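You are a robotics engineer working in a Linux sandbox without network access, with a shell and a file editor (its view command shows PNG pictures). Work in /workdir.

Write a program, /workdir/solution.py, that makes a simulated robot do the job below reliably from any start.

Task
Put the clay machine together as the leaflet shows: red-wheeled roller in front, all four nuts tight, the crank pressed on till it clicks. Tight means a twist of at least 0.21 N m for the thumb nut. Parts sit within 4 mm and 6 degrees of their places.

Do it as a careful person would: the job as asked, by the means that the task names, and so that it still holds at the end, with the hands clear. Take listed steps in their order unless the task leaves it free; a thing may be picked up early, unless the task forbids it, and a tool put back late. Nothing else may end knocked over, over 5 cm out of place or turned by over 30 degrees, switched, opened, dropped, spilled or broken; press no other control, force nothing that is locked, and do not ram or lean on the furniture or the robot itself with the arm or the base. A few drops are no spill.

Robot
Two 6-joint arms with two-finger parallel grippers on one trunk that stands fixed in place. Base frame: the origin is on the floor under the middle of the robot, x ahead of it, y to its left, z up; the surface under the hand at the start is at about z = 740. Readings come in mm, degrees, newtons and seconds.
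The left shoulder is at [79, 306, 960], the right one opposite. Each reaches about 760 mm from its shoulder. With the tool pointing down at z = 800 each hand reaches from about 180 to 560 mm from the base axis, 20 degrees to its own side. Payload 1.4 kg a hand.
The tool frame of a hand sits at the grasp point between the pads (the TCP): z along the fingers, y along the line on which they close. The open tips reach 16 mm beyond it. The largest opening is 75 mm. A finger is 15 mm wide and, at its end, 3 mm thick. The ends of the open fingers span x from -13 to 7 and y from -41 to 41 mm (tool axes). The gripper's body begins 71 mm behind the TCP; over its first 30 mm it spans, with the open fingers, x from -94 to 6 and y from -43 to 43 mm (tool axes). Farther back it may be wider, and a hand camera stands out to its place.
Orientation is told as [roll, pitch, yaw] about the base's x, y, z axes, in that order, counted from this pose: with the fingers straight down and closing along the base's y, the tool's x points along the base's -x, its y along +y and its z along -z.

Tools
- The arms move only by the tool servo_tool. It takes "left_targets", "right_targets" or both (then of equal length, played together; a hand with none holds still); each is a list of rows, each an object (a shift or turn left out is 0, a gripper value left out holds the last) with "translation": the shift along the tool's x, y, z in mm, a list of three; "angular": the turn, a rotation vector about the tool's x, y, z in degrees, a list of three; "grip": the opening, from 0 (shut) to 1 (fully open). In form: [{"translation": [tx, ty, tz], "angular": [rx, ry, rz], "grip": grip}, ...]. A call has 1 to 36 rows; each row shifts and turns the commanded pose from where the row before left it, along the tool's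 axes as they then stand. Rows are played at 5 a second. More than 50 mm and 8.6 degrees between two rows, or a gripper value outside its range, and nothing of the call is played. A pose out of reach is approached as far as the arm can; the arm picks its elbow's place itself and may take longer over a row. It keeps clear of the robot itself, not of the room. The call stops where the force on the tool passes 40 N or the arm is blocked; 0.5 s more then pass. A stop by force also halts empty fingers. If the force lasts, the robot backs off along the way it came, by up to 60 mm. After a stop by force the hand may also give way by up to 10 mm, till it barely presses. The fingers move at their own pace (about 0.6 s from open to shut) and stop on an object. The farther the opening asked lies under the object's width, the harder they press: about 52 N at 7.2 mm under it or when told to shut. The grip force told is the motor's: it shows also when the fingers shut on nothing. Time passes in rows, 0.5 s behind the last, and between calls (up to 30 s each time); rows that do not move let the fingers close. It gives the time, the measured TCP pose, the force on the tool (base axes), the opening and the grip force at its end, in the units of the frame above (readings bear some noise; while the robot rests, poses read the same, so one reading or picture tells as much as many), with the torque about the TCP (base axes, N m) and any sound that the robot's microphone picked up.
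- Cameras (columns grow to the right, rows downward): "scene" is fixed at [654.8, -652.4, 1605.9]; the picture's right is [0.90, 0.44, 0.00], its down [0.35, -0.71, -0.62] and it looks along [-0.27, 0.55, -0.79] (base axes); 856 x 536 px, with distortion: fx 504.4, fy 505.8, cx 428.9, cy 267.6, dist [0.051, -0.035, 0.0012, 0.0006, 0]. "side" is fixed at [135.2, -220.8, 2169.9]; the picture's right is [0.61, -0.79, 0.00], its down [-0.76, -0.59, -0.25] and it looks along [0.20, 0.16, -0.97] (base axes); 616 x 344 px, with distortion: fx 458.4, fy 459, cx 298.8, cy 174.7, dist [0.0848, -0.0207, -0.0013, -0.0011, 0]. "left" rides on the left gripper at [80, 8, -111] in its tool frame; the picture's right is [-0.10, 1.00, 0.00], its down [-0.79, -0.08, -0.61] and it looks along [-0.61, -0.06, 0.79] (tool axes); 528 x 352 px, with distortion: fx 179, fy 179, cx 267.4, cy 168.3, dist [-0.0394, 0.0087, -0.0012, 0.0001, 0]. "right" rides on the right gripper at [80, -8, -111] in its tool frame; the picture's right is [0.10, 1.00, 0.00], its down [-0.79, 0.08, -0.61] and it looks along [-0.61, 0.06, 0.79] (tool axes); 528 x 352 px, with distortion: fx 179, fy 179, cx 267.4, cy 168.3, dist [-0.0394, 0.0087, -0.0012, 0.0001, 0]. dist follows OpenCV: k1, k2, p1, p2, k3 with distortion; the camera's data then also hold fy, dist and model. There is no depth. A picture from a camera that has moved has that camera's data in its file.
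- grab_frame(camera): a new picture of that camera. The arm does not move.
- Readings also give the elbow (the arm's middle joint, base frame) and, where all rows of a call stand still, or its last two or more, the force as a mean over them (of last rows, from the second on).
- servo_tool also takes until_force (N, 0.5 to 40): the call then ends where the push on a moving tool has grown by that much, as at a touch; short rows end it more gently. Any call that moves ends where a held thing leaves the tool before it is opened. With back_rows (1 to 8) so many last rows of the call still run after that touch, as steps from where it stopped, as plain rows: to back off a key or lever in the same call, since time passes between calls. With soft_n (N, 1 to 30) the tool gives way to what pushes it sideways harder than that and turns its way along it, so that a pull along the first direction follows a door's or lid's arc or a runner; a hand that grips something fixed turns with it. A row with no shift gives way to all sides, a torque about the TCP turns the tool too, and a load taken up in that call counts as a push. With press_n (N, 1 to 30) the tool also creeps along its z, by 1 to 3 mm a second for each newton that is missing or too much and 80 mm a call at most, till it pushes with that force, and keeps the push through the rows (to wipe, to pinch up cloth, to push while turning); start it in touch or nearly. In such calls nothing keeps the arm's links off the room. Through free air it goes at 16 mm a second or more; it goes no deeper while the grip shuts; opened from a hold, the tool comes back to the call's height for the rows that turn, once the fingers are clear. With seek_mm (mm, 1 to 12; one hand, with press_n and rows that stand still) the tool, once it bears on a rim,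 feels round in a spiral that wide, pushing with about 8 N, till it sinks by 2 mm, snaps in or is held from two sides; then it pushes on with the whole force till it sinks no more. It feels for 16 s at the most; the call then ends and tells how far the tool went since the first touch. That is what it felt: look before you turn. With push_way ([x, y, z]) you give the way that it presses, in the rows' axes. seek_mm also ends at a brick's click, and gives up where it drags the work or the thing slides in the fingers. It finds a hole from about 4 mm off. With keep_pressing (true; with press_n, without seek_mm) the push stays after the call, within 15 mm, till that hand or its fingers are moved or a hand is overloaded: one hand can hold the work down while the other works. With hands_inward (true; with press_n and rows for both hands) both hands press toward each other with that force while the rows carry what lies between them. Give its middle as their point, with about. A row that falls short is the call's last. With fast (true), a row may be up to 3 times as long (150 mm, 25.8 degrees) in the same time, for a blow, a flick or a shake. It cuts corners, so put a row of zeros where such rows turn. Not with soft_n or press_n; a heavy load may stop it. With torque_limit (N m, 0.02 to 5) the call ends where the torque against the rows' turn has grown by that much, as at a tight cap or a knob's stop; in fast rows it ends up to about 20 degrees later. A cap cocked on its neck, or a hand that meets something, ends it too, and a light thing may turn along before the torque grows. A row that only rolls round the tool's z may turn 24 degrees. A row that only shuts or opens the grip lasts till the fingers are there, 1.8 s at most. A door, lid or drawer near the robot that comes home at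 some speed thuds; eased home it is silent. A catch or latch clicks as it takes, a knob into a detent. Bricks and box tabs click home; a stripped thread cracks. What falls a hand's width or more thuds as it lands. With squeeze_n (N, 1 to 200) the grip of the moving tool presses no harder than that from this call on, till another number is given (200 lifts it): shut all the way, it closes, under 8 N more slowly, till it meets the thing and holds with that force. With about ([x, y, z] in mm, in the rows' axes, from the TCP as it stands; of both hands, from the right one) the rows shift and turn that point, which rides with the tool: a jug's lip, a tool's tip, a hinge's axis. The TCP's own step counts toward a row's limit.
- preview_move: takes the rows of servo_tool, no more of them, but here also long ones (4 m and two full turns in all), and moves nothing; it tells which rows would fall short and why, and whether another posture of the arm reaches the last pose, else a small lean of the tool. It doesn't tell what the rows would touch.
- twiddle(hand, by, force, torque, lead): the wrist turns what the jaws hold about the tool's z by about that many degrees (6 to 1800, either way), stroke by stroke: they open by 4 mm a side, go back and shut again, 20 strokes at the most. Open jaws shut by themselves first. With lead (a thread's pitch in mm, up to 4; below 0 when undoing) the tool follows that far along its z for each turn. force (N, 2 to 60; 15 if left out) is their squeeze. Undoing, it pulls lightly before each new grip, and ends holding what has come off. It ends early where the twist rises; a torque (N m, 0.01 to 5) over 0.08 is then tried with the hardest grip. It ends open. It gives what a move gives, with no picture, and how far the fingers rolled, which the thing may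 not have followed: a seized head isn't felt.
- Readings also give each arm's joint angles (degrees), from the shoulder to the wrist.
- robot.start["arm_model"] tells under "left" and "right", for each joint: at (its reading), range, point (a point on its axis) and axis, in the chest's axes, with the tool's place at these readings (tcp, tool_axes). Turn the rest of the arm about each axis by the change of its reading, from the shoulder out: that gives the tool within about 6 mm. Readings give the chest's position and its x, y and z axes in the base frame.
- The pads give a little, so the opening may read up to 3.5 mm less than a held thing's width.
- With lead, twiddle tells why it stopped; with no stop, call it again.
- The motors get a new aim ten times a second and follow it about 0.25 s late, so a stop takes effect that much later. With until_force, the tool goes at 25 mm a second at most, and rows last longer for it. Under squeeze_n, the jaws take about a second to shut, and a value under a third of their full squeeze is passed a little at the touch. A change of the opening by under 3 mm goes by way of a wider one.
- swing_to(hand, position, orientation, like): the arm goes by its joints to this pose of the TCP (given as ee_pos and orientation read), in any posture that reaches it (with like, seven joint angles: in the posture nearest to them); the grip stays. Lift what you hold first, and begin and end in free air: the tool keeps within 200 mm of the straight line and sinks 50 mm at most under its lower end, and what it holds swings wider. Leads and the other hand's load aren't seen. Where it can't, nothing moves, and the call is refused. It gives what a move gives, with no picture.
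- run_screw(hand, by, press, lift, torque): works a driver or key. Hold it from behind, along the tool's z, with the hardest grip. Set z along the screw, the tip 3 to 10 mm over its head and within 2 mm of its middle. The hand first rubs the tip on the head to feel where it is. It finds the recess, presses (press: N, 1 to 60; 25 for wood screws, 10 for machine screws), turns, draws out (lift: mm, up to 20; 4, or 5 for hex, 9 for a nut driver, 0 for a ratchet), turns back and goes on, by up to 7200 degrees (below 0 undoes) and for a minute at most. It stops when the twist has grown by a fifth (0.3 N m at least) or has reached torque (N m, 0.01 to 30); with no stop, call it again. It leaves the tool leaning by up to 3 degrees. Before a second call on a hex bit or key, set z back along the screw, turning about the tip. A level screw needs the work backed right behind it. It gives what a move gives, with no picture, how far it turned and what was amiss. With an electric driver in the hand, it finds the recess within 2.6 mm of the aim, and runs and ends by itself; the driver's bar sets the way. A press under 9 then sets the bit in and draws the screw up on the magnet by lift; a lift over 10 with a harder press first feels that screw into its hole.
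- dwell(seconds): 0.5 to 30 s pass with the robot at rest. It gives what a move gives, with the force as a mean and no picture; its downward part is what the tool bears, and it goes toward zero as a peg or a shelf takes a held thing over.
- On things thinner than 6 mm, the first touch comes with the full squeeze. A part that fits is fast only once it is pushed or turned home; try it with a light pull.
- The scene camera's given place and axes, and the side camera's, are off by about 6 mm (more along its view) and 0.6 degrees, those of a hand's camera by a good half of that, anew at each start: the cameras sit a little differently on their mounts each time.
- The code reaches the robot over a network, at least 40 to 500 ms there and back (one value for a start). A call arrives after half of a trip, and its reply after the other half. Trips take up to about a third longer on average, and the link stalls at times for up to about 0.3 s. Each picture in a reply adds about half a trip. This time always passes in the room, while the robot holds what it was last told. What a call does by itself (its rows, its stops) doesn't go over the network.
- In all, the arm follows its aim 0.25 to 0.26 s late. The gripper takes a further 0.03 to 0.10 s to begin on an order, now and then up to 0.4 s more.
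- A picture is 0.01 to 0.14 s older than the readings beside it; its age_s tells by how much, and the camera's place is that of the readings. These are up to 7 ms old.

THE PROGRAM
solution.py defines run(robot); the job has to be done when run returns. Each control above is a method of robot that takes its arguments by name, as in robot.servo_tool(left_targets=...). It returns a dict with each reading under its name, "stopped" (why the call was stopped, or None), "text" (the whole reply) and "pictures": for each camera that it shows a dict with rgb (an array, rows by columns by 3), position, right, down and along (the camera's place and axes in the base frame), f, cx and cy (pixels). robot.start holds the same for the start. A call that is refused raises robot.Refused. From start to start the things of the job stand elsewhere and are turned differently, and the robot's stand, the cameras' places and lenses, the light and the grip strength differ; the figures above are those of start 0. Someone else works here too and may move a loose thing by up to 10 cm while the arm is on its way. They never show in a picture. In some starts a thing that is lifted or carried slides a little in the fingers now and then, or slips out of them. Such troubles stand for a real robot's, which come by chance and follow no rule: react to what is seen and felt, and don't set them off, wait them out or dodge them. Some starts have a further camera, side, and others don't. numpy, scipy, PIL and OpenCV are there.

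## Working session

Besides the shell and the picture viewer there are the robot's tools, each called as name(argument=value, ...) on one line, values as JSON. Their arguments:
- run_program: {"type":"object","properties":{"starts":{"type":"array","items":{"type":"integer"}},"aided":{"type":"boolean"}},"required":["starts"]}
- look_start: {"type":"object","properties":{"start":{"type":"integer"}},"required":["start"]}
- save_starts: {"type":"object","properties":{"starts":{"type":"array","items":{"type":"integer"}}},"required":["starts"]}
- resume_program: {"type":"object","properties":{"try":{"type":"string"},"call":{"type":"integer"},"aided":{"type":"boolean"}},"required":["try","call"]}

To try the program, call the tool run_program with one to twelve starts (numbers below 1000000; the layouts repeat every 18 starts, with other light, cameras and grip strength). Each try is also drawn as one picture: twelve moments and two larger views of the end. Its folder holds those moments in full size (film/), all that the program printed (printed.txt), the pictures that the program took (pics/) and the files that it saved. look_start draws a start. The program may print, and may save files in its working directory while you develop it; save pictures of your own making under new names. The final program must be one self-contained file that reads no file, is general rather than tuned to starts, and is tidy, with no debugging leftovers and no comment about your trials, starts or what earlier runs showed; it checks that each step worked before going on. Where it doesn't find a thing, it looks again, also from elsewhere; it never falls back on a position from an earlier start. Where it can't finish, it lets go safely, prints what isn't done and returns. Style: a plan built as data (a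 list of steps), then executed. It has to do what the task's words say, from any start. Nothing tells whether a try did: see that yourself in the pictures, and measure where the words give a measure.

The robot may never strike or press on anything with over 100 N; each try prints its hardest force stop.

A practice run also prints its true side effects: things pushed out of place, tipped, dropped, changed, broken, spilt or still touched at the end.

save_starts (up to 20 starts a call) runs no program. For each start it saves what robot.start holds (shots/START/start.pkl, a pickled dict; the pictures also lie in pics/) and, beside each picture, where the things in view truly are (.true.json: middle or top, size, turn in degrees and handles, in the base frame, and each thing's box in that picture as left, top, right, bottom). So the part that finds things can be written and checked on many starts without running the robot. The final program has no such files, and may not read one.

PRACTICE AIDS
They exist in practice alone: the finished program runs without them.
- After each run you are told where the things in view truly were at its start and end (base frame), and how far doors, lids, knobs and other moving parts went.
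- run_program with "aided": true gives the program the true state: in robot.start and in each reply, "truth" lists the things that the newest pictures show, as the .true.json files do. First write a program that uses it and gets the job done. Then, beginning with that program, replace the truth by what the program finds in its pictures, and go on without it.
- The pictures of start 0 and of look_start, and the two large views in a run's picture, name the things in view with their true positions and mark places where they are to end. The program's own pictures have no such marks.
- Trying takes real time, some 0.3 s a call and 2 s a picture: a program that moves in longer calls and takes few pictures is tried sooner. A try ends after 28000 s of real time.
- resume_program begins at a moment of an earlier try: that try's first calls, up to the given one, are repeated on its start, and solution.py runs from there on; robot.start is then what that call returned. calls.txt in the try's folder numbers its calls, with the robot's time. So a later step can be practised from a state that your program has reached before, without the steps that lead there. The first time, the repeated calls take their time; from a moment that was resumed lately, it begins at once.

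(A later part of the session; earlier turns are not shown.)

```bash
cd /workdir; cat src/35_finding.py src/40_hand.py
```

```text
# ---------------------------------------------------------------- finding things on the table

def table_search(view, shape, centre, reach, yaws, keep=2):
    """The most promising level places of a shape near a point."""
    back = inverse(view.camera)
    step = 2.2 * carry(back, centre)[2] / view.focal[0]
    grid = lattice(span(reach, step), span(reach, step), [0])
    found = []
    for yaw in yaws:
        place = back @ flat_pose(*centre, yaw)
        points, tangents = view.visible_edges(shape, place)
        if len(points) >= 12:
            some = thin_out(len(points), 120)
            seen = carry(place, points[some])
            normals = view.normals(seen, tangents[some] @ place[:3, :3].T)
            scores = in_lots(lambda lot: view.edge_score(view.project(seen + lot[:, None]), normals, 2.0), grid @ back[:3, :3].T)
            found.append((scores.max(), flat_pose(*(centre + grid[scores.argmax()]), yaw)))
    return [place for _, place in sorted(found, key=lambda pair: -pair[0])[:keep]]


def frames_in(view):
    """Places at which the frame fits the teal patches of a picture, each with its score."""
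    red, green, blue = np.moveaxis(view.rgb.astype(float), -1, 0)
    teal = (green - red > 0.22 * green + 3) & (blue > 0.7 * green) & (blue < 1.25 * green)
    teal = cv2.morphologyEx(teal.astype(np.uint8) * view.free, cv2.MORPH_CLOSE, np.ones((3, 3)))
    _, _, sizes, middles = cv2.connectedComponentsWithStats(teal)
    for patch in 1 + np.argsort(-sizes[1:, cv2.CC_STAT_AREA])[:3]:
        ray, eye = view.camera[:3, :3] @ view.rays(middles[patch])[0], view.camera[:3, 3]
        centre = eye + ray * (TABLE + 25 - eye[2]) / ray[2] - 25 * EZ
        if ray[2] < 0 and np.hypot(*centre[:2]) < 850:
            for guess in table_search(view, FRAME.shape, centre, 45, np.arange(-70, 71, 5)):
                for shift in (0, -18, 18):
                    fit = fit_shape(view, FRAME.shape, inverse(view.camera) @ guess @ pose((0, shift, 0)),
                                    spread([20, 20, 1], [0.3, 0.3, 10]))
                    if fit.score > 0.45:
                        yield fit.score, levelled(view.camera @ fit.place, TABLE)


def leaflet_in(views, frame):
    """The place, behind the frame, at which the leaflet's outline fits the pictures best."""
    centre, yaws = carry(frame, (270, 0, 0)), yaw_of(frame) + span(12, 3)
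    places = [place for view in views for place in table_search(view, LEAFLET.shape, centre, 170, yaws, 1)]

    def fits(place):
        return [fit_shape(view, LEAFLET.shape, inverse(view.camera) @ place, spread([6, 6, 2], [0.3, 0.3, 2]))
                for view in views]

    best = max(map(fits, places), key=lambda found: sum(max(fit.support, 0) for fit in found))
    fit, view = max(zip(best, views), key=lambda pair: pair[0].support)
    return levelled(view.camera @ fit.place, TABLE)


def ramp(values, low, high):
    return np.clip((values - low) / (high - low), 0, 1)


def tints_of(view, frame):
    """How clearly each pixel has each of the parts' colours, judged against the table's."""
    logs = np.log(cv2.GaussianBlur(view.rgb.astype(np.float32), (0, 0), 0.6) + 8)
    ground = carry(inverse(view.camera) @ frame, lattice(np.arange(-220, 170, 8), span(450, 8), [0]))
    ground = ground[view.shows(ground)]
    table = view.sample(logs, view.project(ground)) if len(ground) > 30 else logs[view.free > 0]
    red, green, blue = np.moveaxis(logs - np.median(table, axis=0), -1, 0)
    light, warm, yellow = (red + green + blue) / 3, red - green, green - blue
    body = carry(inverse(view.camera) @ frame, FRAME.shape.points[FRAME.shape.points[:, 2] < WALL_TOP + 1])
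    unexplained = cv2.fillConvexPoly(np.ones_like(light), cv2.convexHull(view.project(body).astype(np.int32)), 0.4)
    plain = ramp(abs(warm), 0.25, 0.12) * ramp(abs(yellow + 0.04), 0.3, 0.16)
    return {"red": ramp(warm, 0.35, 0.6), "blue": ramp(yellow, -0.22, -0.42), "brass": ramp(yellow, 0.32, 0.48),
            "teal": ramp(warm, -0.15, -0.32) * ramp(yellow, -0.35, -0.2) * unexplained,
            "dark": plain * ramp(light, -0.35, -0.6), "pale": plain * ramp(light, -0.1, 0.15),
            "grey": plain * ramp(light, -1.0, -0.6), "table": plain * ramp(abs(light), 0.6, 0.35)}


def paint_share(view, place, colour, spots):
    """How well the picture has a colour at the spots of a part that lies at a place (camera axes)."""
    spots = carry(place, spots)
    spots = spots[view.shows(spots)]
    return view.sample(view.tints[colour], view.project(spots)).mean() if len(spots) else 0.5


def surround(kind):
    """Spots on the table all around a part."""
    angles, low, high = np.arange(24) * np.pi / 12, kind.shape.low, kind.shape.high
    ring = (low + high)[:2] / 2 + np.c_[np.cos(angles), np.sin(angles)] * ((high - low)[:2] / 2 + 22)
    return np.c_[ring, np.full(len(ring), -kind.rest)]


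@cache
def outline_of(kind):
    """Points and directions of a part's outline as it is seen from above."""
    eye = np.array([0, 0, 5000.0])
    points, tangents = kind.shape.contours(eye)
    keep = (abs(points[:, 2] - kind.top) < 1) & (abs(tangents[:, 2]) < 0.5) & ~kind.shape.hides(eye, points)
    some = np.flatnonzero(keep)[thin_out(keep.sum(), 48)]
    return points[some], tangents[some]


def likely_places(view, kind, area, reach):
    """Slides a part's outline and colour over the table as the picture shows it; gives level places, best first.

    The search covers reach (x, y) millimetres to either side of the pose area.
    """
    cell, pad = 3, 38
    rows, columns = (2 * (np.array(reach) // cell + pad) + 1).astype(int)
    grid = lattice((np.arange(rows) - rows // 2) * cell, (np.arange(columns) - columns // 2) * cell, [kind.rest + kind.top])
    plane = inverse(view.camera) @ area
    seen = carry(plane, grid)
    shown = np.flatnonzero(view.shows(seen) & (np.linalg.norm(seen, axis=1) < 4.5 * view.focal[0]))
    if len(shown) < 100:
        return
    pixels = view.project(seen[shown])
    slopes = [view.project(seen[shown] + plane[:3, axis]) - pixels for axis in (0, 1)]
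    layers = np.zeros((9, rows * columns), np.float32)
    for way, angle in enumerate(np.arange(8) * np.pi / 8):
        along = np.cos(angle) * slopes[0] + np.sin(angle) * slopes[1]
        layers[way, shown] = view.edge_score(pixels[:, None], along[:, None, ::-1] * [-1, 1], 1.6)
    layers[8, shown] = view.tints[kind.paint[0]][tuple(np.rint(pixels[:, ::-1]).astype(int).T)]
    layers = layers.reshape(9, rows, columns)

    def gather(ways, points):
        total = np.zeros((rows - 2 * pad, columns - 2 * pad), np.float32)
        for way, (i, j) in zip(ways, np.rint(points[:, :2] / cell).astype(int)):
            total += layers[way, pad + i:rows - pad + i, pad + j:columns - pad + j]
        return total / len(points)

    points, tangents = outline_of(kind)
    step = np.degrees(6 / np.linalg.norm(points[:, :2], axis=1).max())
    best = turned = 0
    for yaw in np.arange(0, 360 / len(kind.turns), step):
        rotation = turn(EZ, yaw).T
        ways = np.rint(np.arctan2(*(tangents @ rotation)[:, 1::-1].T) * 8 / np.pi).astype(int) % 8
        score = (gather(ways, points @ rotation) + 0.05) * gather([8] * len(points), kind.paint[1] @ rotation)
        best, turned = np.maximum(best, score), np.where(score > best, yaw, turned)
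    while best.max() > 0.11:
        i, j = np.unravel_index(best.argmax(), best.shape)
        yield area @ flat_pose(*grid[(i + pad) * columns + j + pad, :2], kind.rest, turned[i, j])
        best[max(i - 6, 0):i + 7, max(j - 6, 0):j + 7] = 0


def parts_in(view, kinds, area, reach, standing):
    """Loose parts that a picture seems to show, each with how convincing it is; standing things may hide them."""
    back = inverse(view.camera)
    screens = [(thing.kind.shape, back @ thing.place) for thing in standing]
    margins = [{LEAFLET: 4, SHOULDERS: -25}.get(thing.kind, -3) for thing in standing]
    for kind in kinds:
        vacant = (place for place in islice(likely_places(view, kind, area, reach), 30)
                  if not any(map(Thing(kind, place).overlaps, standing, margins)))
        for place in islice(vacant, kind.count + 2):
            fit = max((fit_shape(view, kind.shape, back @ place @ flat_pose(0, 0, 0, flip),
                                 spread([6, 6, 1.5], [0.7, 0.7, 5]), screens)
                       for flip in ((0, 180) if kind is COVER else (0,))), key=lambda fit: fit.support)
            whole = len(view.visible_edges(kind.shape, fit.place, whole=True)[0])
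            merit = (fit.score - 0.3) * min(fit.count / (0.8 * whole + 4), 1) ** 2
            merit *= paint_share(view, fit.place, *kind.paint)
            if kind.paint[0] not in ("red", "blue", "teal"):
                merit *= ramp(paint_share(view, fit.place, "table", surround(kind)), 0.3, 0.55)
            if merit > 0.04:
                yield merit, Thing(kind, levelled(view.camera @ fit.place, TABLE + kind.rest))


def alike(a, b):
    """Whether two sightings may be of one and the same part."""
    period = 360 / len(a.kind.turns)
    twist = abs(wrap((yaw_of(a.place) - yaw_of(b.place)) * 360 / period)) * period / 360
    return a.kind is b.kind and a.distance(b.place) < 18 and twist < 12


def agree_on(sightings, wanted, least):
    """The most convincing parts that do not overlap; wanted gives the number of each kind."""
    groups = []
    for merit, thing in sorted(sightings, key=lambda sighting: -sighting[0]):
        group = next((group for group in groups if alike(group[0][1], thing)), None)
        if group is None:
            groups.append(group := [])
        group.append((merit, thing))
    chosen = []
    for merit, thing in sorted(((sum(merit * 0.6 ** rank for rank, (merit, _) in enumerate(group)), group[0][1])
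                                for group in groups), key=lambda pair: -pair[0]):
        thing.merit = merit  # dev
        room = sum(other.kind is thing.kind for other in chosen) < wanted[thing.kind]
        if merit > least and room and not any(thing.overlaps(other) for other in chosen):
            chosen.append(thing)
    return chosen
# ---------------------------------------------------------------- a hand with its camera

class Setback(Exception):
    """Something did not go as planned; the step may be tried again."""


class Failure(Exception):
    """The work cannot go on."""


def tool_pose(position, azimuth, pitch=0.0, roll=0.0):
    """The fingers point down, pitched forward toward the azimuth; roll tilts the line on which they close."""
    return pose(position, turn(EZ, azimuth) @ turn(EX, roll) @ turn(EY, -pitch) * [-1, 1, -1])


class Hand:
    """One arm, steered by where its tool truly is."""

    CRUISE = TABLE + 205
    RESERVE = np.array([2.5, 2.5, 7, 2.5, 5, 2.5])

    def __init__(self, robot, side):
        self.robot, self.side = robot, side
        self.drive = Drive(robot, side)
        self.linkage = self.drive.linkage
        self.calibration = Calibration(self.linkage, pose((500, 0, TABLE)))
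        self.parked = np.array([-45, -12, 107, 69, 90, 0.0])
        self.load = self.grip = self.grasped = self.held = None
        view, outline = View(robot.start["pictures"][side]), finger_outline(self.drive.width)
        guess = inverse(view.camera) @ read_pose(robot.start, side)
        fits = [fit_shape(view, outline, guess, spread(3, 0.4), start=s) for s in sweep(view, outline, guess, 3.5, 0)]
        self.mount = max(fits, key=lambda fit: fit.score, default=Fit(guess)).place

    def tool(self):
        return self.calibration.tool(self.drive.angles, self.drive.slack)

    def distance(self, point):
        """How far a point lies from the axis on which the whole arm turns."""
        return np.linalg.norm((point - self.linkage.points[0])[:2])

    def load_place(self):
        return self.tool() @ self.held

    def look(self):
        view = View(self.robot.grab_frame(camera=self.side)["pictures"][self.side])
        view.camera = self.tool() @ inverse(self.mount)
        view.mask_gripper(self.mount, self.drive.width)
        return view

    def room(self, tools):
        """The degrees that each joint has left at these poses, as it is read and as it truly stands."""
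        low, high = self.linkage.limits.T + [[4, 4, 28, 4, 8, 4], [-98, -4, -25, -4, -8, -4]]
        angles = np.array([self.calibration.angles(tools), self.linkage.solve(inverse(self.calibration.stand()) @ tools)])
        return np.minimum(angles - low, high - angles).min(0)

    def strain(self, tools):
        """How near its limits the arm is at these poses: zero at ease, a hundred where a joint's reserve is used up."""
        room = self.room(tools)
        cramped = 2 * np.maximum(1 - room / [32, 8, 20, 8, 8, 8], 0) ** 2
        return (cramped + 100 * np.maximum(-room / self.RESERVE, 0) ** 3).sum(-1)

    def within_reach(self, tool, shift=True):
        """The pose, tilted outward and, if it may shift, drawn in toward the shoulder as far as the arm needs."""
        inward = unit((self.linkage.points[0] - tool[:3, 3]) * [1, 1, 0])
        steps, tilts = lattice(np.arange(-60, 240, 5) if shift else [0], np.arange(0, 41, 2.5)).T
        rotations = Rotation.from_rotvec(np.outer(tilts, np.cross(EZ, inward)), degrees=True).as_matrix()
        choices = poses(tool[:3, 3] + np.outer(steps, inward), rotations @ tool[:3, :3])
        return choices[np.argmin(self.strain(choices) + abs(steps) / 25 + tilts / (8 if shift else 0.5))]

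    def line(self, start, end, pace):
        """Joint angles that take the tool straight from pose to pose, at about pace millimetres a row."""
        first, last = self.calibration.angles(np.array([start, end]))
        count = max(np.linalg.norm(end[:3, 3] - start[:3, 3]) / pace, abs(last - first).max() / 6)
        share = eased(int(count) + 3)[:, None]
        arc = self.calibration.tool(first + share * (last - first))
        straight = start[:3, 3] + share * (end[:3, 3] - start[:3, 3])
        allowed = np.minimum(self.room(arc), 0) - 1
        for bow in np.linspace(0, 1, 6):
            tools = poses(straight + bow * (arc[:, :3, 3] - straight), arc[:, :3, :3])
            if (self.room(tools) > allowed).all():
                break
        return self.calibration.angles(tools, np.clip((last - first) / 0.3, -1, 1))

    def curve(self, tools):
        """Joint angles for a close sequence of poses."""
        return self.calibration.angles(tools, np.clip(np.gradient(self.calibration.angles(tools), axis=0) / 0.1, -1, 1))

    def move(self, *targets, pace=10.0, opening=None, free=True):
        """Moves straight through the targets, as far as the arm can; tells whether it got there."""
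        corners = [self.tool(), *targets]
        return self.drive.follow(np.vstack([self.line(a, b, pace) for a, b in zip(corners, corners[1:])]), opening, free)

    def glide(self, *targets, **manner):
        """Moves straight through targets that have to be reached."""
        if (self.room(np.array(targets)) < -self.RESERVE).any():
            raise Setback(f"the {self.side} arm cannot reach there")
        if not self.move(*targets, **manner):
            raise Setback(f"the {self.side} arm was stopped ({self.drive.reply['stopped']})")

    def rise(self, height):
        """Draws the hand up, the first stretch quite straight."""
        tool = self.tool()
        self.move(self.within_reach(lifted(tool, 25), shift=False), self.within_reach(lifted(tool, height)), pace=8, free=False)

    def travel(self, target, opening=None):
        """Goes to a pose high over everything that stands on the table."""
        hanging = 0 if self.load is None else target[2, 3] - carry(target @ self.held, self.load.kind.shape.points)[:, 2].min()
        height = self.CRUISE + max(0, hanging - 35)
        corners = [self.within_reach(lifted(end, height - end[2, 3])) for end in (self.tool(), target)
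                   if end[2, 3] < height - 15]
        self.drive.anchor(anyway=True)
        self.glide(*corners, target, pace=25, opening=opening)

    def park(self):
        self.travel(self.calibration.tool(self.parked))

    def jaws(self, opening):
        """Opens or shuts the fingers; gives the width at which they stand."""
        self.drive.send([self.drive.aim] * 2, {0: opening})
        return self.drive.width

    @contextmanager
    def way_out(self, tool):
        """After a setback in a tight spot, the hand backs out to this pose with what it holds."""
        try:
            yield
        except Setback:
            self.move(tool, free=False)
            raise
```

```bash
cd /workdir; cat src/45_grasps.py src/50_bench.py
```

```text
# ---------------------------------------------------------------- choosing how to take a part

PITCHES = np.arange(-15, 61, 7.5)
IMPOSSIBLE = 40.0
WIDE = 30    # the closing jaws do not square up a part that is wider than this


@dataclass(eq=False)
class Grip:
    """One way to hold a part: the tool's pose in the part's axes, and the hold and pitch that give it."""

    tool: np.ndarray
    spot: np.ndarray
    azimuth: float
    pitch: float
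    width: float
    skew: float

    def askew(self, skew, roll):
        """The tool's pose when turned about the hold by skew and tilted across the jaws by roll."""
        about = pose(self.spot + 5 * EZ, turn(EZ, self.azimuth))
        raised = 0.35 * self.width * abs(np.sin(np.radians(roll)))
        return lifted(about @ pose(rotation=turn(EZ, skew) @ turn(EX, roll)) @ inverse(about) @ self.tool, raised)

    def resembles(self, other):
        return (self.azimuth, self.width) == (other.azimuth, other.width) and abs(self.pitch - other.pitch) < 10


@cache
def grips_of(holds):
    grips = []
    for (spot, azimuth, width, skew), pitch in product(holds, PITCHES):
        tool = tool_pose((0, 0, 0), azimuth, pitch)
        drop = -carry(tool, np.vstack(finger_sections(0, 1)))[:, 2].min()
        tool[:3, 3] = spot + drop * EZ - 0.15 * min(pitch, 45) * turn(EZ, azimuth)[:, 0]
        grips.append(Grip(tool, np.array(spot, float), azimuth, pitch, width, skew))
    return grips


def clearance(points, things):
    return min([30.0, *(thing.gap(points) for thing in things)])


def crowding(gap, wanted):
    return np.inf if gap < 0.2 * wanted else max(0.0, 1 - gap / wanted) ** 2 * 3


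def hidden_share(eye, thing, others):
    """How much of a part other things hide from a camera."""
    points, hidden = carry(thing.place, thing.kind.paint[1]), False
    for other in others:
        tall = other.place[2, 3] + other.kind.shape.high[2] > TABLE + 50
        if tall and other.distance(thing.place) < 200 or other.kind is SHOULDERS:
            back = inverse(other.place)
            hidden = hidden | other.kind.shape.hides(carry(back, eye), carry(back, points), 12 if other.kind is SHOULDERS else 2)
    return np.mean(hidden)


def cheapest(costs, extra, most=40):
    """The lowest sum of a known cost and one that is dear to find out, and its index (None if all are impossible)."""
    best, choice = IMPOSSIBLE, None
    for index in np.argsort(costs)[:most]:
        if costs[index] >= best:
            break
        total = costs[index] + extra(index)
        if total < best:
            best, choice = total, index
    return best, choice


@dataclass(eq=False)
class Way:
    """A tool pose for taking or setting down a part, with the part's place and what speaks against it."""

    cost: float = np.inf
    tool: np.ndarray = None
    place: np.ndarray = None
    opening: float = 75.0


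def way_to_take(hand, thing, grip, others, near=None):
    """The best way to take a lying part with a grip; it keeps close to the pose near, if one is given."""
    kind = thing.kind
    tilts = list(product(span(grip.skew, 9), span(4 if grip.width > WIDE else 8 if kind is COVER else 16, 4)))
    places = np.array([thing.place @ flat_pose(0, 0, 0, angle) for angle in kind.turns])
    tools = (places[:, None] @ np.array([grip.askew(*tilt) for tilt in tilts])).reshape(-1, 4, 4)
    skews, rolls = np.tile(tilts, (len(places), 1)).T
    costs = hand.strain(tools) + (skews / 22) ** 2 + (rolls / 9) ** 2
    costs += 0 if near is None else np.minimum(angle_between(near, tools) / 20, 3)
    needed = grip.width / np.cos(np.radians(skews)) + 24 * abs(np.tan(np.radians(skews)))
    openings = np.minimum(needed + kind.opening, 75).round()

    def crowded(index):
        points = carry(tools[index], gripper_points(openings[index]))
        body = points[np.linalg.norm(points - tools[index, :3, 3], axis=1) > 60]
        cost = crowding(min(clearance(points, others), thing.gap(body), body[:, 2].min() - TABLE), 12)
        if cost < IMPOSSIBLE:
            swung = carry(tools[index] @ inverse(grip.askew(0, rolls[index])), kind.shape.points[::5])
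            cost += 4 * (skews[index] != 0 and clearance(swung, others) < 2)
            cost += 1.5 * hidden_share((lifted(tools[index], 50) @ inverse(hand.mount))[:3, 3], thing, others)
        return cost

    cost, index = cheapest(costs, crowded)
    return Way() if index is None else Way(cost, tools[index], places[index // len(tilts)], openings[index])


def way_to_set(hand, kind, grip, goal, others, rise):
    """The best way to bring a part straight down to its goal from rise mm above it."""
    rolls = span(kind.lean, 2)
    places = np.array([goal @ flat_pose(0, 0, 0, angle) for angle in kind.turns])
    tools = (places[:, None] @ np.array([grip.askew(0, roll) for roll in rolls])).reshape(-1, 4, 4)
    costs = np.maximum(hand.strain(tools), hand.strain(lifted(tools, rise))) + np.tile(rolls / 7, len(places)) ** 2

    def crowded(index):
        points = carry(tools[index], gripper_points(round(grip.width + 6)))
        body = points[points[:, 2] > tools[index, 2, 3] + 12]
        return crowding(min(clearance(body, others), body[:, 2].min() - TABLE), 14 if kind is PAN else 8)

    cost, index = cheapest(costs, crowded)
    return Way() if index is None else Way(cost, tools[index], places[index // len(rolls)])


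@dataclass(eq=False)
class Trip:
    """One trip of a part in one hand; spot is a free place on the table, if it does not go to the machine."""

    cost: float
    hand: Hand = None
    thing: Thing = None
    grip: Grip = None
    spot: np.ndarray = None


def failures(bench, hand, grip):
    """How often the present step has gone wrong with this hand and much the same grip."""
    return sum(trip.hand is hand and trip.grip.resembles(grip) for trip in bench.failed_trips)


def free_spots(thing, others, ground):
    """Level places for a part, within the ground that is known to be table and well clear of other things."""
    low, high = ground.min_bound, ground.max_bound
    height, spots = TABLE + (WHEEL_RADIUS if thing.kind in ROLLERS else thing.kind.rest), []
    for x, y, yaw in lattice(np.arange(low[0], high[0], 30), np.arange(low[1], high[1], 30), np.arange(0, 360, 30)):
        place = flat_pose(x, y, height, yaw)
        outline = carry(place, thing.kind.shape.points[::6])
        if (outline[:, :2] @ ground.equations[:, :2].T + ground.equations[:, 2]).max() < 0:
            if clearance(outline, others) > 22:
                spots.append(place)
    return np.array(spots).reshape(-1, 4, 4)


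def plan_trip(bench, thing, holds, setting):
    """The first trip of the best way to the machine: straight there, or by a stop on the table.

    setting(hand, grip) gives the cost of fitting the part with that grip.
    """
    options, others = list(product(bench.hands, grips_of(holds))), bench.others(thing)
    habit = np.array([((grip.pitch - 20) / 30) ** 2 + np.hypot(*grip.spot[:2]) / 50 + 0.3 * failures(bench, hand, grip) ** 2
                      for hand, grip in options])
    taking = habit + [way_to_take(hand, thing, grip, others).cost for hand, grip in options]
    proper = grips_of(holds)[:len(grips_of(thing.kind.holds))]
    fitting = habit + [setting(hand, grip) if grip in proper else np.inf for hand, grip in options]
    best = np.argmin(taking + fitting)
    direct = Trip(taking[best] + fitting[best], options[best][0], thing, options[best][1])
    spots = free_spots(thing, others, bench.ground) if taking.min() + fitting.min() + 3 < direct.cost else []
    if len(spots) == 0:
        return direct
    there = np.array([hand.strain(spots @ grip.tool) for hand, grip in options])
    first, second = there + taking[:, None], there + fitting[:, None]

    def crowded(index):
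        laid = Thing(thing.kind, spots[index])
        (hand, grip), taker = options[first[:, index].argmin()], options[second[:, index].argmin()]
        points = carry(laid.place @ grip.tool, gripper_points(round(grip.width + 16)))
        return crowding(clearance(points, others), 15) + way_to_take(taker[0], laid, taker[1], others).cost

    distances = np.linalg.norm(spots[:, :2, 3] - thing.place[:2, 3], axis=1)
    cost, index = cheapest(first.min(0) + second.min(0) + distances / 400 + 3, crowded, 120)
    if index is None or cost >= direct.cost:
        return direct
    hand, grip = options[first[:, index].argmin()]
    return Trip(cost, hand, thing, grip, spots[index])
# ---------------------------------------------------------------- keeping track of the table

# Where a hand looks: a point in the machine's axes, then the hand's swing, pitch and distance.
BEARINGS = [((0, 10, 50), 0, 20, 205), ((0, 10, 50), 65, 15, 170), ((0, 10, 50), -60, 20, 170)]
LOOKOUTS = [((x, side * y, 0), 0, pitch, 215) for side in (1, -1) for x, y, pitch in ((0, 260, 0), (-160, 200, -5))]


class Bench:
    """The two hands, and what they know about the things on the table."""

    def __init__(self, robot):
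        self.robot = robot
        self.hands = [Hand(robot, side) for side in ("left", "right")]
        self.fixed, self.things, self.phantoms, self.failed_trips = {}, [], [], []
        self.frame = self.ground = self.trip = None

    def survey(self):
        """Finds the frame, shows it to the hands from several sides, and finds the loose parts."""
        views = self.find_frame()
        self.things = [self.frame, Thing(LEAFLET, leaflet_in(views, self.frame.place), True)]
        views = [view.forget() for view in views]
        self.hands = [hand for hand in self.hands if hand.distance(self.frame.place[:3, 3]) < 760]
        for hand in self.hands:
            spots = BEARINGS + [spot for spot in LOOKOUTS if self.nearest_hand(spot[0]) is hand]
            views += [self.look_at(hand, *spot).forget() for spot in spots]
        shift = sum(hand.calibration.stand()[:3, 3] for hand in self.hands) / (len(self.hands) + 1)
        self.things.append(Thing(SHOULDERS, shifted(self.hands[0].linkage.chest, shift), True))
        self.search(PARTS, views)
        self.ground = ConvexHull(np.vstack([thing.points()[:, :2] for thing in self.things if thing.kind in (FRAME, *PARTS)]))
        rollers = [thing.place for thing in self.things if thing.kind in ROLLERS]
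        if rollers:
            self.things.append(Thing(ROLLER_REST, flat_pose(*np.mean(rollers, 0)[:2, 3], TABLE, yaw_of(rollers[0])), True))

    def overview(self):
        """New pictures from the cameras that are fixed in the room."""
        views = {name: View(self.robot.grab_frame(camera=name)["pictures"][name]) for name in self.fixed}
        for name, view in views.items():
            view.camera = self.fixed[name]
        return views

    def find_frame(self):
        """Places the frame, and lines the fixed cameras up with it; gives their pictures."""
        views = [(name, View(picture)) for name, picture in self.robot.start["pictures"].items() if name not in ("left", "right")]
        self.fixed = {name: view.camera for name, view in views}
        for hand in self.hands:
            hand.park()
        views += self.overview().items()
        found = [(score, name, place) for name, view in views for score, place in frames_in(view)]
        for hand, heading in product(self.hands, (-30, 0, 35)):
            if not found:
                self.make_way(hand)
                hand.travel(hand.calibration.tool(np.r_[-heading * np.sign(hand.linkage.points[0, 1]), hand.parked[1:]]))
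                found = [(score, hand.side, place) for score, place in frames_in(hand.look())]
        if not found:
            raise Setback("the machine's frame is nowhere to be seen")
        found.sort(key=lambda sighting: -sighting[0])
        self.robot.note(frames=found)  # dev
        self.frame = Thing(FRAME, found[0][2], True)
        for name in self.fixed:
            agreeing = [place for _, camera, place in found if camera == name and self.frame.distance(place) < 60]
            if agreeing:
                self.fixed[name] = self.frame.place @ inverse(agreeing[0]) @ self.fixed[name]
        for name, view in views:
            view.camera = self.fixed[name]
        return [view for _, view in views]

    def others(self, *things):
        """All that stands or lies, but for the given things."""
        return [other for other in self.things if other not in things and all(other is not hand.load for hand in self.hands)]

    def nearest_hand(self, point):
        return min(self.hands, key=lambda hand: hand.distance(carry(self.frame.place, point)))

    def make_way(self, hand=None):
        """Takes the other hand out of the way of this one."""
        for other in self.hands:
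            if other is not hand and abs(other.drive.angles - other.parked)[0] > 3:
                other.park()

    def screens(self, hand, view, *things):
        """What may hide things from a camera, as shapes with their places in the camera's axes."""
        back = inverse(view.camera)
        near = [(other.kind.shape, back @ other.place) for other in self.others(*things)
                if other.kind in (FRAME, *PARTS) and other.distance(things[0].place) < 200]
        return near + ([] if hand.load in (None, *things) else [(hand.load.kind.shape, hand.mount @ hand.held)])

    def refit(self, hand, view, shape, place, screens, sigma):
        """Fits a shape near the place where it is believed to be; sigma is how far it may have moved."""
        guess = inverse(view.camera) @ place
        doubt = hand.calibration.doubt(hand.drive.angles, hand.drive.slack, inverse(hand.mount) @ guess)
        doubt = 4 * doubt + np.diag(sigma ** 2)
        reach = 1.5 * np.degrees(np.sqrt(np.diag(doubt)[:3].max()) / np.linalg.norm(guess[:3, 3]))
        roll = 1.5 * np.degrees(np.sqrt(doubt[5, 5]))
        starts = [guess, *(sweep(view, shape, guess, min(reach, 12), min(roll, 9), screens) if reach > 1.2 else [])]
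        return max((fit_shape(view, shape, guess, doubt, screens, start) for start in starts), key=lambda fit: fit.support)

    def learn(self, hand, view, fit, place, loose=0):
        hand.calibration.learn(hand.drive.angles, hand.drive.slack, inverse(hand.mount) @ fit.place,
                               fit.covariance + loose, place)
        view.camera = hand.tool() @ inverse(hand.mount)

    def observe(self, hand):
        """Takes a picture; where it shows the machine well, that tells where the hand truly is."""
        view = hand.look()
        snug = [thing for thing in self.others() if thing.fitted and thing.kind in (FRAME, BLOCK, KEEPER, BAR)]
        machine = Assembly((thing.kind.shape, inverse(self.frame.place) @ thing.place) for thing in snug)
        fit = self.refit(hand, view, machine, self.frame.place, self.screens(hand, view, *snug), spread(1, 0.3))
        before = hand.tool()  # dev
        if fit.score > 0.42 and fit.count > 80:
            self.learn(hand, view, fit, self.frame.place)
        view.tints = tints_of(view, self.frame.place)
        self.robot.note(frame=(fit.score, fit.count), camera=view.camera, mount=hand.mount, moved=as_six(inverse(before) @ hand.tool()))  # dev
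        return view

    def look_at(self, hand, point, swing, pitch, distance):
        """Takes a picture of a point (machine axes), with the hand swung sideways and pitched forward."""
        point = carry(self.frame.place, point)
        toward = point - hand.linkage.points[0]
        heading = np.degrees(np.arctan2(toward[1], toward[0]))
        self.make_way(hand)
        hand.travel(hand.within_reach(tool_pose(point, heading + swing, pitch) @ pose((-15, 0, -distance))))
        return self.observe(hand)

    def missing(self):
        """How many parts of each kind are not accounted for."""
        counts = {kind: kind.count - sum(thing.kind is kind for thing in self.things) for kind in PARTS}
        return {kind: count for kind, count in counts.items() if count > 0}

    def lying(self, kind, place):
        """The place at which a part lies level there; a roller lies lower when it is off its rest."""
        off_rest = kind in ROLLERS and any(thing.kind is ROLLER_REST and thing.distance(levelled(place, TABLE)) > 40
                                           for thing in self.things)
        return levelled(place, TABLE + (WHEEL_RADIUS if off_rest else kind.rest))

    def sightings(self, view, near=None):
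        """What a picture seems to show of the parts that are not accounted for, all over the table or near a place."""
        area, reach = (self.frame.place @ pose((-20, 0, 0)), (290, 540)) if near is None else (levelled(near, TABLE), (130, 130))
        view.tints = tints_of(view, self.frame.place)
        found = list(parts_in(view, self.missing(), area, reach, self.others()))
        view.forget()
        return [(merit * 0.7 ** sum(alike(thing, phantom) for phantom in self.phantoms), thing) for merit, thing in found]

    def take_stock(self, sightings, least=0.3):
        """Accounts for missing parts by the sightings that are convincing enough."""
        wanted, known = self.missing(), [thing for thing in self.others() if thing.kind in PARTS]
        fresh = [(merit, thing) for merit, thing in sightings
                 if thing.kind in wanted and not any(thing.overlaps(other, -3) for other in known)]
        for thing in agree_on(fresh, wanted, least):
            thing.place = self.lying(thing.kind, thing.place)
            self.things.append(thing)
        self.robot.note(stock=[(t.kind.name, t.place, t.merit) for t in self.things if t.kind in wanted and not t.fitted])  # dev

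    def lose(self, thing, view):
        """Gives up the belief in a thing's place, and looks in a picture whether it lies nearby."""
        self.things.remove(thing)
        self.phantoms.append(thing)
        self.take_stock(self.sightings(view, thing.place))

    def further_views(self):
        """Pictures that are taken as they are needed: of where a part was lost, then of the whole table."""
        self.make_way()
        yield from self.overview().values()
        lost = [(carry(inverse(self.frame.place), thing.place[:3, 3]) * (1, 1, 0), 0, 0, 215) for thing in self.phantoms[-1:]]
        for swing, (point, _, pitch, distance) in product((0, 40), lost + LOOKOUTS):
            yield self.look_at(self.nearest_hand(point), point, swing, pitch, distance)

    def search(self, kinds, views=()):
        """Looks from one place after another until all parts of these kinds are found; faint sightings count last."""
        sightings, further = [found for view in views for found in self.sightings(view)], self.further_views()
        self.take_stock(sightings)
        while any(kind in kinds for kind in self.missing()):
            view = next(further, None)
            if view is None:
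                return self.take_stock(sightings, 0.13)
            sightings += self.sightings(view)
            self.take_stock(sightings)

    def look_afresh(self):
        """Forgets where the loose parts were thought to lie, and finds them all anew."""
        self.things = [thing for thing in self.things if thing.fitted]
        self.search(PARTS, list(islice(self.further_views(), len(self.fixed) + len(LOOKOUTS))))

    def locate(self, hand, view, thing, sigma):
        """Finds a lying part again in a picture; tells whether it is there, or None where its place is hidden."""
        kind, screens = thing.kind, self.screens(hand, view, thing)
        fit = self.refit(hand, view, kind.shape, thing.place, screens, sigma)
        if kind is COVER:
            reverse = self.refit(hand, view, kind.shape, thing.place @ flat_pose(0, 0, 0, 180), screens, sigma)
            self.robot.note(reverse=(fit.support, reverse.support))  # dev
            fit = reverse if reverse.support > 1.1 * fit.support else fit
        size = (kind.shape.high - kind.shape.low)[:2]
        if size.max() > 80 and fit.count:
            steps = np.outer(span(size.max() / 2, 6), np.eye(3)[size.argmax()])
            slid = max((fit_shape(view, kind.shape, fit.place @ pose(step), spread(3, 1), screens) for step in steps),
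                       key=lambda fit: fit.support)
            self.robot.note(slid=(fit.support, slid.support, as_six(inverse(fit.place) @ slid.place)))  # dev
            fit = slid if slid.support > 1.08 * fit.support and slid.score > fit.score else fit
        self.robot.note(part=(kind.name, fit.score, fit.count, view.camera @ fit.place), paint=paint_share(view, fit.place, *kind.paint))  # dev
        hidden = hidden_share(view.camera[:3, 3], thing, self.others(thing))
        self.robot.note(hidden=hidden)  # dev
        if fit.score + 0.15 * paint_share(view, fit.place, *kind.paint) < 0.47 + 0.2 * hidden or fit.count < 25:
            return None if hidden > 0.4 or fit.count < 25 else False
        if kind.gauge is not kind.shape:
            fit = fit_shape(view, kind.gauge, fit.place, spread([3, 3, 3], [2, 2, 2]), screens)
        level = np.diag(spread([99, 99, 0.4], [0.3, 0.3, 60]) ** 2)
        self.learn(hand, view, fit, self.lying(kind, view.camera @ fit.place), level)
        lying = inverse(view.camera) @ self.lying(kind, view.camera @ fit.place)
        fit = fit_shape(view, kind.gauge, lying, spread([4, 4, 0.5], [0.3, 0.3, 2]), screens, fit.place, (1.2, 0.7))
        thing.place = self.lying(kind, view.camera @ fit.place)
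        return True

    def check_load(self, hand, view):
        """Sees how the part sits between the pads, where it may have slid or swung."""
        shape, expected = hand.load.kind.gauge, hand.mount @ hand.grasped
        down = unit(-hand.tool()[2, :3] * (1, 0, 1))
        pads = pose(rotation=np.c_[np.cross(EY, down), EY, down])
        within = inverse(hand.grasped) @ pads
        turned = np.kron(np.eye(2), within[:3, :3])
        turned[:3, 3:] = np.cross(np.eye(3), within[:3, 3]) @ within[:3, :3]
        rock = 2.5 if hand.grip.width > WIDE else 0.6
        firm, loose = (turned @ np.diag(sigma ** 2) @ turned.T
                       for sigma in (spread([0.6, 0.3, 0.6], [rock, 0.5, rock]), spread([3, 0.4, 4], [rock, 7, 2.5])))

        def slide(x, z, swing=0, skew=0):
            return hand.mount @ pads @ pose((x, 0, z), turn(EY, swing) @ turn(EZ, skew)) @ inverse(within)

        def merit(fit):
            drift = as_six(inverse(slide(0, 2)) @ fit.place)
            return fit.support - drift @ np.linalg.solve(loose, drift)

        fit = fit_shape(view, shape, expected, firm, widths=(2, 1.2, 0.7))
        starts = [*lattice([0], (0, 5, 10), (0, -8, 8)), *lattice((-4, 4), (-3, 4)), *lattice([0], (0, 5), [0], (-3, 3))]
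        slid = max((fit_shape(view, shape, slide(0, 2), loose, start=slide(*start)) for start in starts), key=merit)
        before = fit  # dev
        if slid.score > 0.35 and merit(slid) > 1.2 * fit.support + 3:
            fit, hand.grasped = slid, inverse(hand.mount) @ slid.place
        hand.held = inverse(hand.mount) @ fit.place
        self.robot.note(load=(hand.load.kind.name, fit.score, fit.count, hand.held, as_six(inverse(expected) @ fit.place), fit is slid, (before.support, slid.support), as_six(inverse(expected) @ slid.place)))  # dev
        return fit.score > 0.25

    def measure(self, hand, view, thing, perches=()):
        """Fits a part at its seat in the machine, and at the perches (part's axes) where it may have got stuck."""
        guess, screens = inverse(view.camera) @ thing.place, self.screens(hand, view, thing)
        fits = [fit_shape(view, thing.kind.gauge, guess @ perch, spread([1.5, 1.5, 5], [2, 2, 1.5]), screens)
                for perch in (np.eye(4), *perches)]
        favour = 0.9 if thing.kind is PAN else 1.15
        return max(fits, key=lambda fit: fit.support * (favour if fit is fits[0] else 1))

    def inspect(self, hand, thing, perches):
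        """How a part that was let go lies against its seat; looks from other sides if it is not seen at once."""
        point = carry(inverse(self.frame.place), thing.place[:3, 3])
        for swing in (None, 40, -40):
            view = self.observe(hand) if swing is None else self.look_at(hand, point, swing, 15, 130)
            fit = self.measure(hand, view, thing, perches)
            offset = inverse(thing.place) @ view.camera @ fit.place
            self.robot.note(part=(thing.kind.name, fit.score, fit.count, view.camera @ fit.place), seen=as_six(offset))  # dev
            if fit.score > 0.42:
                return offset
        self.lose(thing, view)
        raise Setback(f"the {thing.kind.name} is not in the machine")
```

```bash
cd /workdir; cat src/60_handling.py
```

```text
# ---------------------------------------------------------------- taking and setting down

def close_on(hand, thing, grip, way):
    """Comes down around a part and shuts the fingers on it."""
    aim = way.tool
    hand.glide(aim, pace=6, opening=way.opening)
    for _ in range(3):
        miss = hand.tool()[:3, 3] - way.tool[:3, 3]
        hand.robot.note(miss=miss)  # dev
        if np.hypot(*miss[:2]) < 3 and -3 < miss[2] < 1.5:
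            break
        aim = shifted(aim, -0.6 * np.clip(miss, -4, 4))
        hand.move(lifted(aim, 12), aim, pace=5, free=False)
    width = hand.jaws(0)
    if not grip.width - 4 < width < grip.width + 3:
        hand.jaws(way.opening)
        raise Setback(f"the fingers closed to {width:.0f} mm on the {thing.kind.name}")
    tool, hold = hand.tool(), pose(grip.spot + 5 * EZ, turn(EZ, grip.azimuth))
    lying, across = way.place @ hold, tool[:3, 1]
    along = unit(np.cross(across, EZ))
    squared = np.c_[along, across, np.cross(along, across)] if grip.width < WIDE else lying[:3, :3]
    centred = lying[:3, 3] - across * ((lying[:3, 3] - tool[:3, 3]) @ across)
    thing.place = pose(centred, squared) @ inverse(hold)
    hand.grasped = hand.held = inverse(tool) @ thing.place
    hand.load, hand.grip, hand.drive.weight = thing, grip, thing.kind.weight


def approach(bench, hand, thing, grip):
    """Comes over a lying part and looks at it twice on the way down; gives the way to take it."""
    way, looks, seen = Way(), 0, False
    for _ in range(6):
        before, way = way, way_to_take(hand, thing, grip, bench.others(thing), way.tool)
        if way.tool is None:
            break
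        if looks and angle_between(before.tool, way.tool) > 25:
            looks = 0
        if looks == 2:
            return way
        move, height = (hand.glide, 28) if looks else (hand.travel, 75)
        move(hand.within_reach(lifted(way.tool, height)), opening=way.opening)
        view = bench.observe(hand)
        seen = bench.locate(hand, view, thing, spread([2, 2, 0.5], [0.5, 0.5, 1]) if seen else spread([9, 9, 1], [0.5, 0.5, 4]))
        if seen is False:
            bench.lose(thing, view)
            raise Setback(f"the {thing.kind.name} is not where it was")
        looks += 1
    raise Setback(f"the {thing.kind.name} cannot be taken as planned")


def take(bench, trip):
    """Picks a part up from where it lies."""
    hand, thing = trip.hand, trip.thing
    bench.robot.tag = "take " + thing.kind.name  # dev
    bench.make_way(hand)
    way = approach(bench, hand, thing, trip.grip)
    try:
        close_on(hand, thing, trip.grip, way)
    except Setback:
        hand.rise(60)
        bench.lose(thing, bench.observe(hand))
        raise
    hand.rise(45)
    if hand.drive.width < trip.grip.width - 4:
        raise Setback(f"the {thing.kind.name} has slipped out of the fingers")


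def release(hand, place, wider=7.0):
    """Stops pressing, and opens the fingers a little."""
    thing, hand.load, hand.drive.weight = hand.load, None, 0.0
    thing.place = place
    hand.drive.relax()
    hand.jaws(hand.drive.width + wider)


def let_go(hand, place, wider=7.0):
    release(hand, place, wider)
    hand.rise(70)


def hover(bench, hand, place):
    """Brings the held part to a place in the air, and makes sure how it is held."""
    hand.travel(hand.within_reach(place @ inverse(hand.held)))
    if not bench.check_load(hand, bench.observe(hand)):
        raise Setback(f"the {hand.load.kind.name} does not sit in the fingers as it should")


def lay_down(bench, hand, spot):
    bench.robot.tag = "lay"  # dev
    hand.travel(hand.within_reach(lifted(spot, 40) @ inverse(hand.held)))
    bench.check_load(hand, bench.observe(hand))
    hand.move(hand.within_reach(lifted(spot, -3) @ inverse(hand.held), shift=False), pace=5, free=False)
    let_go(hand, bench.lying(hand.load.kind, hand.load_place()), 16)


def free_hands(bench):
    """Lays back what a hand still holds, and looks for what it has lost."""
    for hand in bench.hands:
        thing = hand.load
        if thing is not None and hand.jaws(0) > hand.grip.width - 4:
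            lay_down(bench, hand, thing.place)
        elif thing is not None:
            let_go(hand, hand.load_place(), 40)
            bench.lose(thing, bench.observe(hand))


def choose_trip(bench, step):
    """The best first trip among all loose parts of the step's kind."""
    kind, seat = step.kind, step.place(bench)
    loose = [thing for thing in bench.things if thing.kind is kind and not thing.fitted]
    if not loose:
        raise Setback(f"no {kind.name} is to be seen")
    setting = cache(lambda hand, grip: step.way(bench, hand, grip).cost)
    for holds in (kind.holds, kind.holds + kind.makeshifts):
        trip = min((plan_trip(bench, thing, holds, setting) for thing in loose),
                   key=lambda trip: trip.cost + trip.thing.distance(seat) / 1000)
        if trip.cost < 7 or not kind.makeshifts:
            break
    if trip.cost > IMPOSSIBLE:
        bench.look_afresh()
        raise Setback(f"no hand can bring the {kind.name} to its place")
    return trip


def fetch(bench, step):
    """Gets a part into a hand that can fit it, if need be by way of the table; gives the hand and how it goes on."""
    for _ in range(4):
        bench.search([step.kind])
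        trip = bench.trip = choose_trip(bench, step)
        bench.robot.say(step.name, trip.hand.side, "cost %.1f" % trip.cost, "az", trip.grip.azimuth, "pitch", trip.grip.pitch, trip.grip.spot, None if trip.spot is None else six(trip.spot))  # dev
        take(bench, trip)
        if trip.spot is None:
            trip.hand.grip = replace(trip.grip, tool=inverse(trip.hand.held))
            way = step.way(bench, trip.hand, trip.hand.grip)
            if way.tool is None:
                break
            bench.robot.tag = "set " + step.kind.name  # dev
            return trip.hand, way
        lay_down(bench, trip.hand, trip.spot)
    raise Setback(f"the {step.kind.name} cannot be brought to its place as planned")


# ---------------------------------------------------------------- fitting parts into the machine

def find_way_in(bench, hand, mouth, axes=np.eye(3), catch=1.4):
    """Brings the held part against the mouth of a close fit, touch by touch, until it sinks in.

    The part goes in against the third of the axes (machine axes); along the first two it must come within catch
    millimetres of the mouth. Each touch on the rim makes the spots around it less likely.
    """
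    axes = bench.frame.place[:3, :3] @ axes
    out, shape = axes[:, 2], hand.load.kind.shape
    lever = np.radians(shape.high.max() - 10) if hand.load.kind in (BLOCK, KEEPER, BAR) else 0.0
    spots = lattice(span(6, 0.4), span(6, 0.4))
    sight = axes[:, :2].T @ (mouth @ inverse(hand.held) @ inverse(hand.mount))[:3, 2]
    doubt = np.linalg.inv(0.8 ** 2 * np.eye(2) + 1.3 ** 2 * np.outer(sight, sight))
    chances = (1 + np.einsum("ni,ij,nj->n", spots, doubt, spots) / 4) ** -3
    caught = np.exp(-0.5 * ((spots[:, None] - spots) ** 2).sum(2) / np.hypot(0.6 * catch, 0.5) ** 2)
    drift, twist = np.zeros(2), 0.0

    def landing():
        return axes.T @ (hand.load_place() - mouth)[:3, 3]

    for touch in range(24):
        wanted = spots[(caught @ chances).argmax()]
        swivel = (0, 0.6, -0.6)[touch % 3] * (touch >= 12)
        aim = pose(mouth[:3, 3] + axes[:, :2] @ (wanted - drift), turn(out, swivel - twist) @ mouth[:3, :3]) @ inverse(hand.held)
        hand.glide(shifted(aim, 9 * out), shifted(aim, -10 * out), pace=4, free=False)
        landed = landing()
        askew = np.degrees(rotvec(hand.load_place()[:3, :3] @ mouth[:3, :3].T) @ out) - swivel
        bench.robot.note(touch=(wanted, landed, askew))  # dev
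        if -6 < landed[2] < -1.6:
            hand.glide(shifted(aim, -19 * out), pace=4, free=False)
            bench.robot.note(touch=(wanted, landing(), askew))  # dev
        sunk = landing()[2] < -6
        if sunk and np.hypot(*landing()[:2]) < 5:
            return shifted(mouth, axes[:, :2] @ landing()[:2])
        fair = 0.85 * np.exp(-(lever * askew / catch) ** 2)
        chances = chances * (1 - fair * np.exp(-(((spots - landed[:2]) ** 2).sum(1) / catch ** 2) ** 2))
        drift += 0.5 * np.clip(landed[:2] - wanted, -3, 3)
        twist += 0.4 * np.clip(askew, -1, 1)
        if sunk or touch % 4 == 3:
            hand.glide(shifted(hand.tool(), (14 - landing()[2]) * out), free=False)
            bench.check_load(hand, bench.observe(hand))
    raise Setback(f"the {hand.load.kind.name} does not go in")


def onto_studs(bench, hand, step, goal):
    """Starts a part on its studs; gives its goal as it was felt."""
    return lifted(find_way_in(bench, hand, lifted(goal, step.entry)), -step.entry)


def into_slots(bench, hand, step, goal):
    """Starts a roller between the blocks: one end first and against its block, then the other."""
    mouth, along, back = lifted(goal, step.entry), bench.frame.place[:3, 1], inverse(hand.held)
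    tilts = {end: pose(mouth[:3, 3], turn(bench.frame.place[:3, 0], -5 * end) @ mouth[:3, :3]) @ back for end in (1, -1)}
    end = min(tilts, key=lambda end: hand.strain(lifted(tilts[end], 10)))
    clear = shifted(tilts[end], -2.5 * end * along)
    hand.glide(lifted(clear, 16), clear, pace=4, free=False)
    bench.robot.note(touch=(np.zeros(2), as_six(inverse(mouth) @ hand.load_place())[:3], end))  # dev
    level = shifted(mouth, 3 * end * along)
    hand.glide(shifted(tilts[end], 4 * end * along), lifted(level, -9) @ back, pace=3, free=False)
    bench.robot.note(touch=(np.zeros(2), as_six(inverse(mouth) @ hand.load_place())[:3], end))  # dev
    return goal


def into_bay(bench, hand, step, goal):
    """Starts a part that has room around it, trying to each side if it lands on a rim; gives the goal to aim at."""
    for side in ((0, 0, 0), (0, 4, 0), (0, -4, 0), (4, 0, 0), (-4, 0, 0)):
        aside = shifted(goal, bench.frame.place[:3, :3] @ side)
        mouth = lifted(aside, step.entry - 16)
        hand.glide(*(place @ inverse(hand.held) for place in (lifted(mouth, 28), mouth)), pace=6, free=False)
        miss = (hand.load_place() - mouth)[:3, 3]
        bench.robot.note(touch=(np.array(side[:2]), miss, 0))  # dev
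        if miss[2] < 9:
            return shifted(aside, -0.6 * np.clip(miss, -2, 2) * (1, 1, 0))
        hand.glide(lifted(goal, step.entry + 20) @ inverse(hand.held), free=False)
        bench.check_load(hand, bench.observe(hand))
    raise Setback(f"the {hand.load.kind.name} does not go in")


def low_side(bench, goal):
    """The direction, across the machine, in which a part that is held at a tilt hangs lower."""
    across = bench.frame.place[:3, 0]
    return across * np.copysign(1, goal[:3, 2] @ across)


def onto_rail(bench, hand, step, goal):
    """The pan's rails leave it next to no play, so it is set down on one of them, to be pushed in from there."""
    return into_bay(bench, hand, step, shifted(goal, 5 * low_side(bench, goal) + 5 * EZ))


def shove(hand, tool, side):
    """Pushes the pan off its rail with the finger on that side, until the other rail stops it."""
    tips = carry(tool, gripper_points(round(hand.drive.width)))[:, 2].min()
    tool = lifted(tool, TABLE + PLATE_TOP + 10 - tips)
    hand.glide(shifted(tool, -17 * side), pace=3, free=False)
    hand.robot.note(touch=(side[:2], (hand.tool() - tool)[:3, 3], 0))  # dev
    hand.glide(tool, pace=4, free=False)


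def release_height(bench, hand, goal):
    """How high above its goal the part must be for the fingers to open without touching anything, the cover least."""
    points = carry(goal @ inverse(hand.held), gripper_points(round(hand.grip.width + 5)))
    return next((height for height in range(22) if all(
        other.gap(points + height * EZ) > (3.5 if other.kind is COVER else 0.3) for other in bench.others())), 22)


def lower(hand, goal, press):
    """Slides the held part down to its goal in stages, easing off where it binds; aims press mm below it."""
    stalls = 0
    while stalls < 3 and (left := (hand.load_place() - goal)[2, 3]) > 1.5:
        heights = [left + 5] * bool(stalls) + [max(left - 18, -press)]
        hand.glide(*(lifted(goal, height) @ inverse(hand.held) for height in heights), pace=5, free=False)
        stalls = stalls + 1 if left - (hand.load_place() - goal)[2, 3] < min(5, left / 2) else 0
        hand.robot.note(seat=(goal[2, 3] - TABLE, as_six(inverse(goal) @ hand.load_place())))  # dev


def press_down(hand, kind, way, height):
    """Pushes a part that sticks at a height on its studs down with the shut fingertips."""
    tool = lifted(way.tool, kind.top - hand.grip.spot[2])
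    hand.travel(hand.within_reach(lifted(tool, height + 15)), opening=4)
    hand.move(lifted(tool, -3), pace=3, free=False)
    hand.rise(70)


def sits(offset, most):
    return abs(offset[:3, 3]).max() < most and tilt_of(offset) < 3.5


def set_in(bench, step):
    """Brings a part down to its seat, lets go of it and sees that it lies right; if not, it lifts it out and starts over."""
    hand, way = fetch(bench, step)
    thing, grip = hand.load, hand.grip
    above = lifted(way.tool, step.entry + 12)
    for _ in range(4):
        if hand.load is None:
            again = Way(0, shifted(way.tool, way.place[:3, :3] @ offset[:3, 3]), way.place @ offset, grip.width + 10)
            hand.travel(hand.within_reach(lifted(again.tool, 30)), opening=again.opening)
            close_on(hand, thing, grip, again)
            hand.move(above, free=False)
        goal = way.tool @ inverse(grip.tool)
        hover(bench, hand, lifted(goal, step.entry + 20))
        with hand.way_out(above):
            goal = step.start(bench, hand, step, goal)
            height = release_height(bench, hand, goal)
            lower(hand, lifted(goal, height), 1 if height else 4)
        heights = np.arange(8, (hand.load_place() - way.place)[2, 3] + 8, 8)
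        perches = step.perches or [pose((0, 0, height)) for height in heights]
        release(hand, way.place, 10 if thing.kind is PAN else 7)
        if thing.kind is PAN:
            shove(hand, way.tool, low_side(bench, goal))
        hand.rise(70)
        offset = bench.inspect(hand, thing, perches)
        if step.start is onto_studs and not sits(offset, 3) and offset[2, 3] < step.entry - 6:
            press_down(hand, thing.kind, way, offset[2, 3])
            offset = bench.inspect(hand, thing, perches)
        if sits(offset, 4):
            thing.fitted = True
            return
    raise Failure(f"the {thing.kind.name} does not settle in its place")
```

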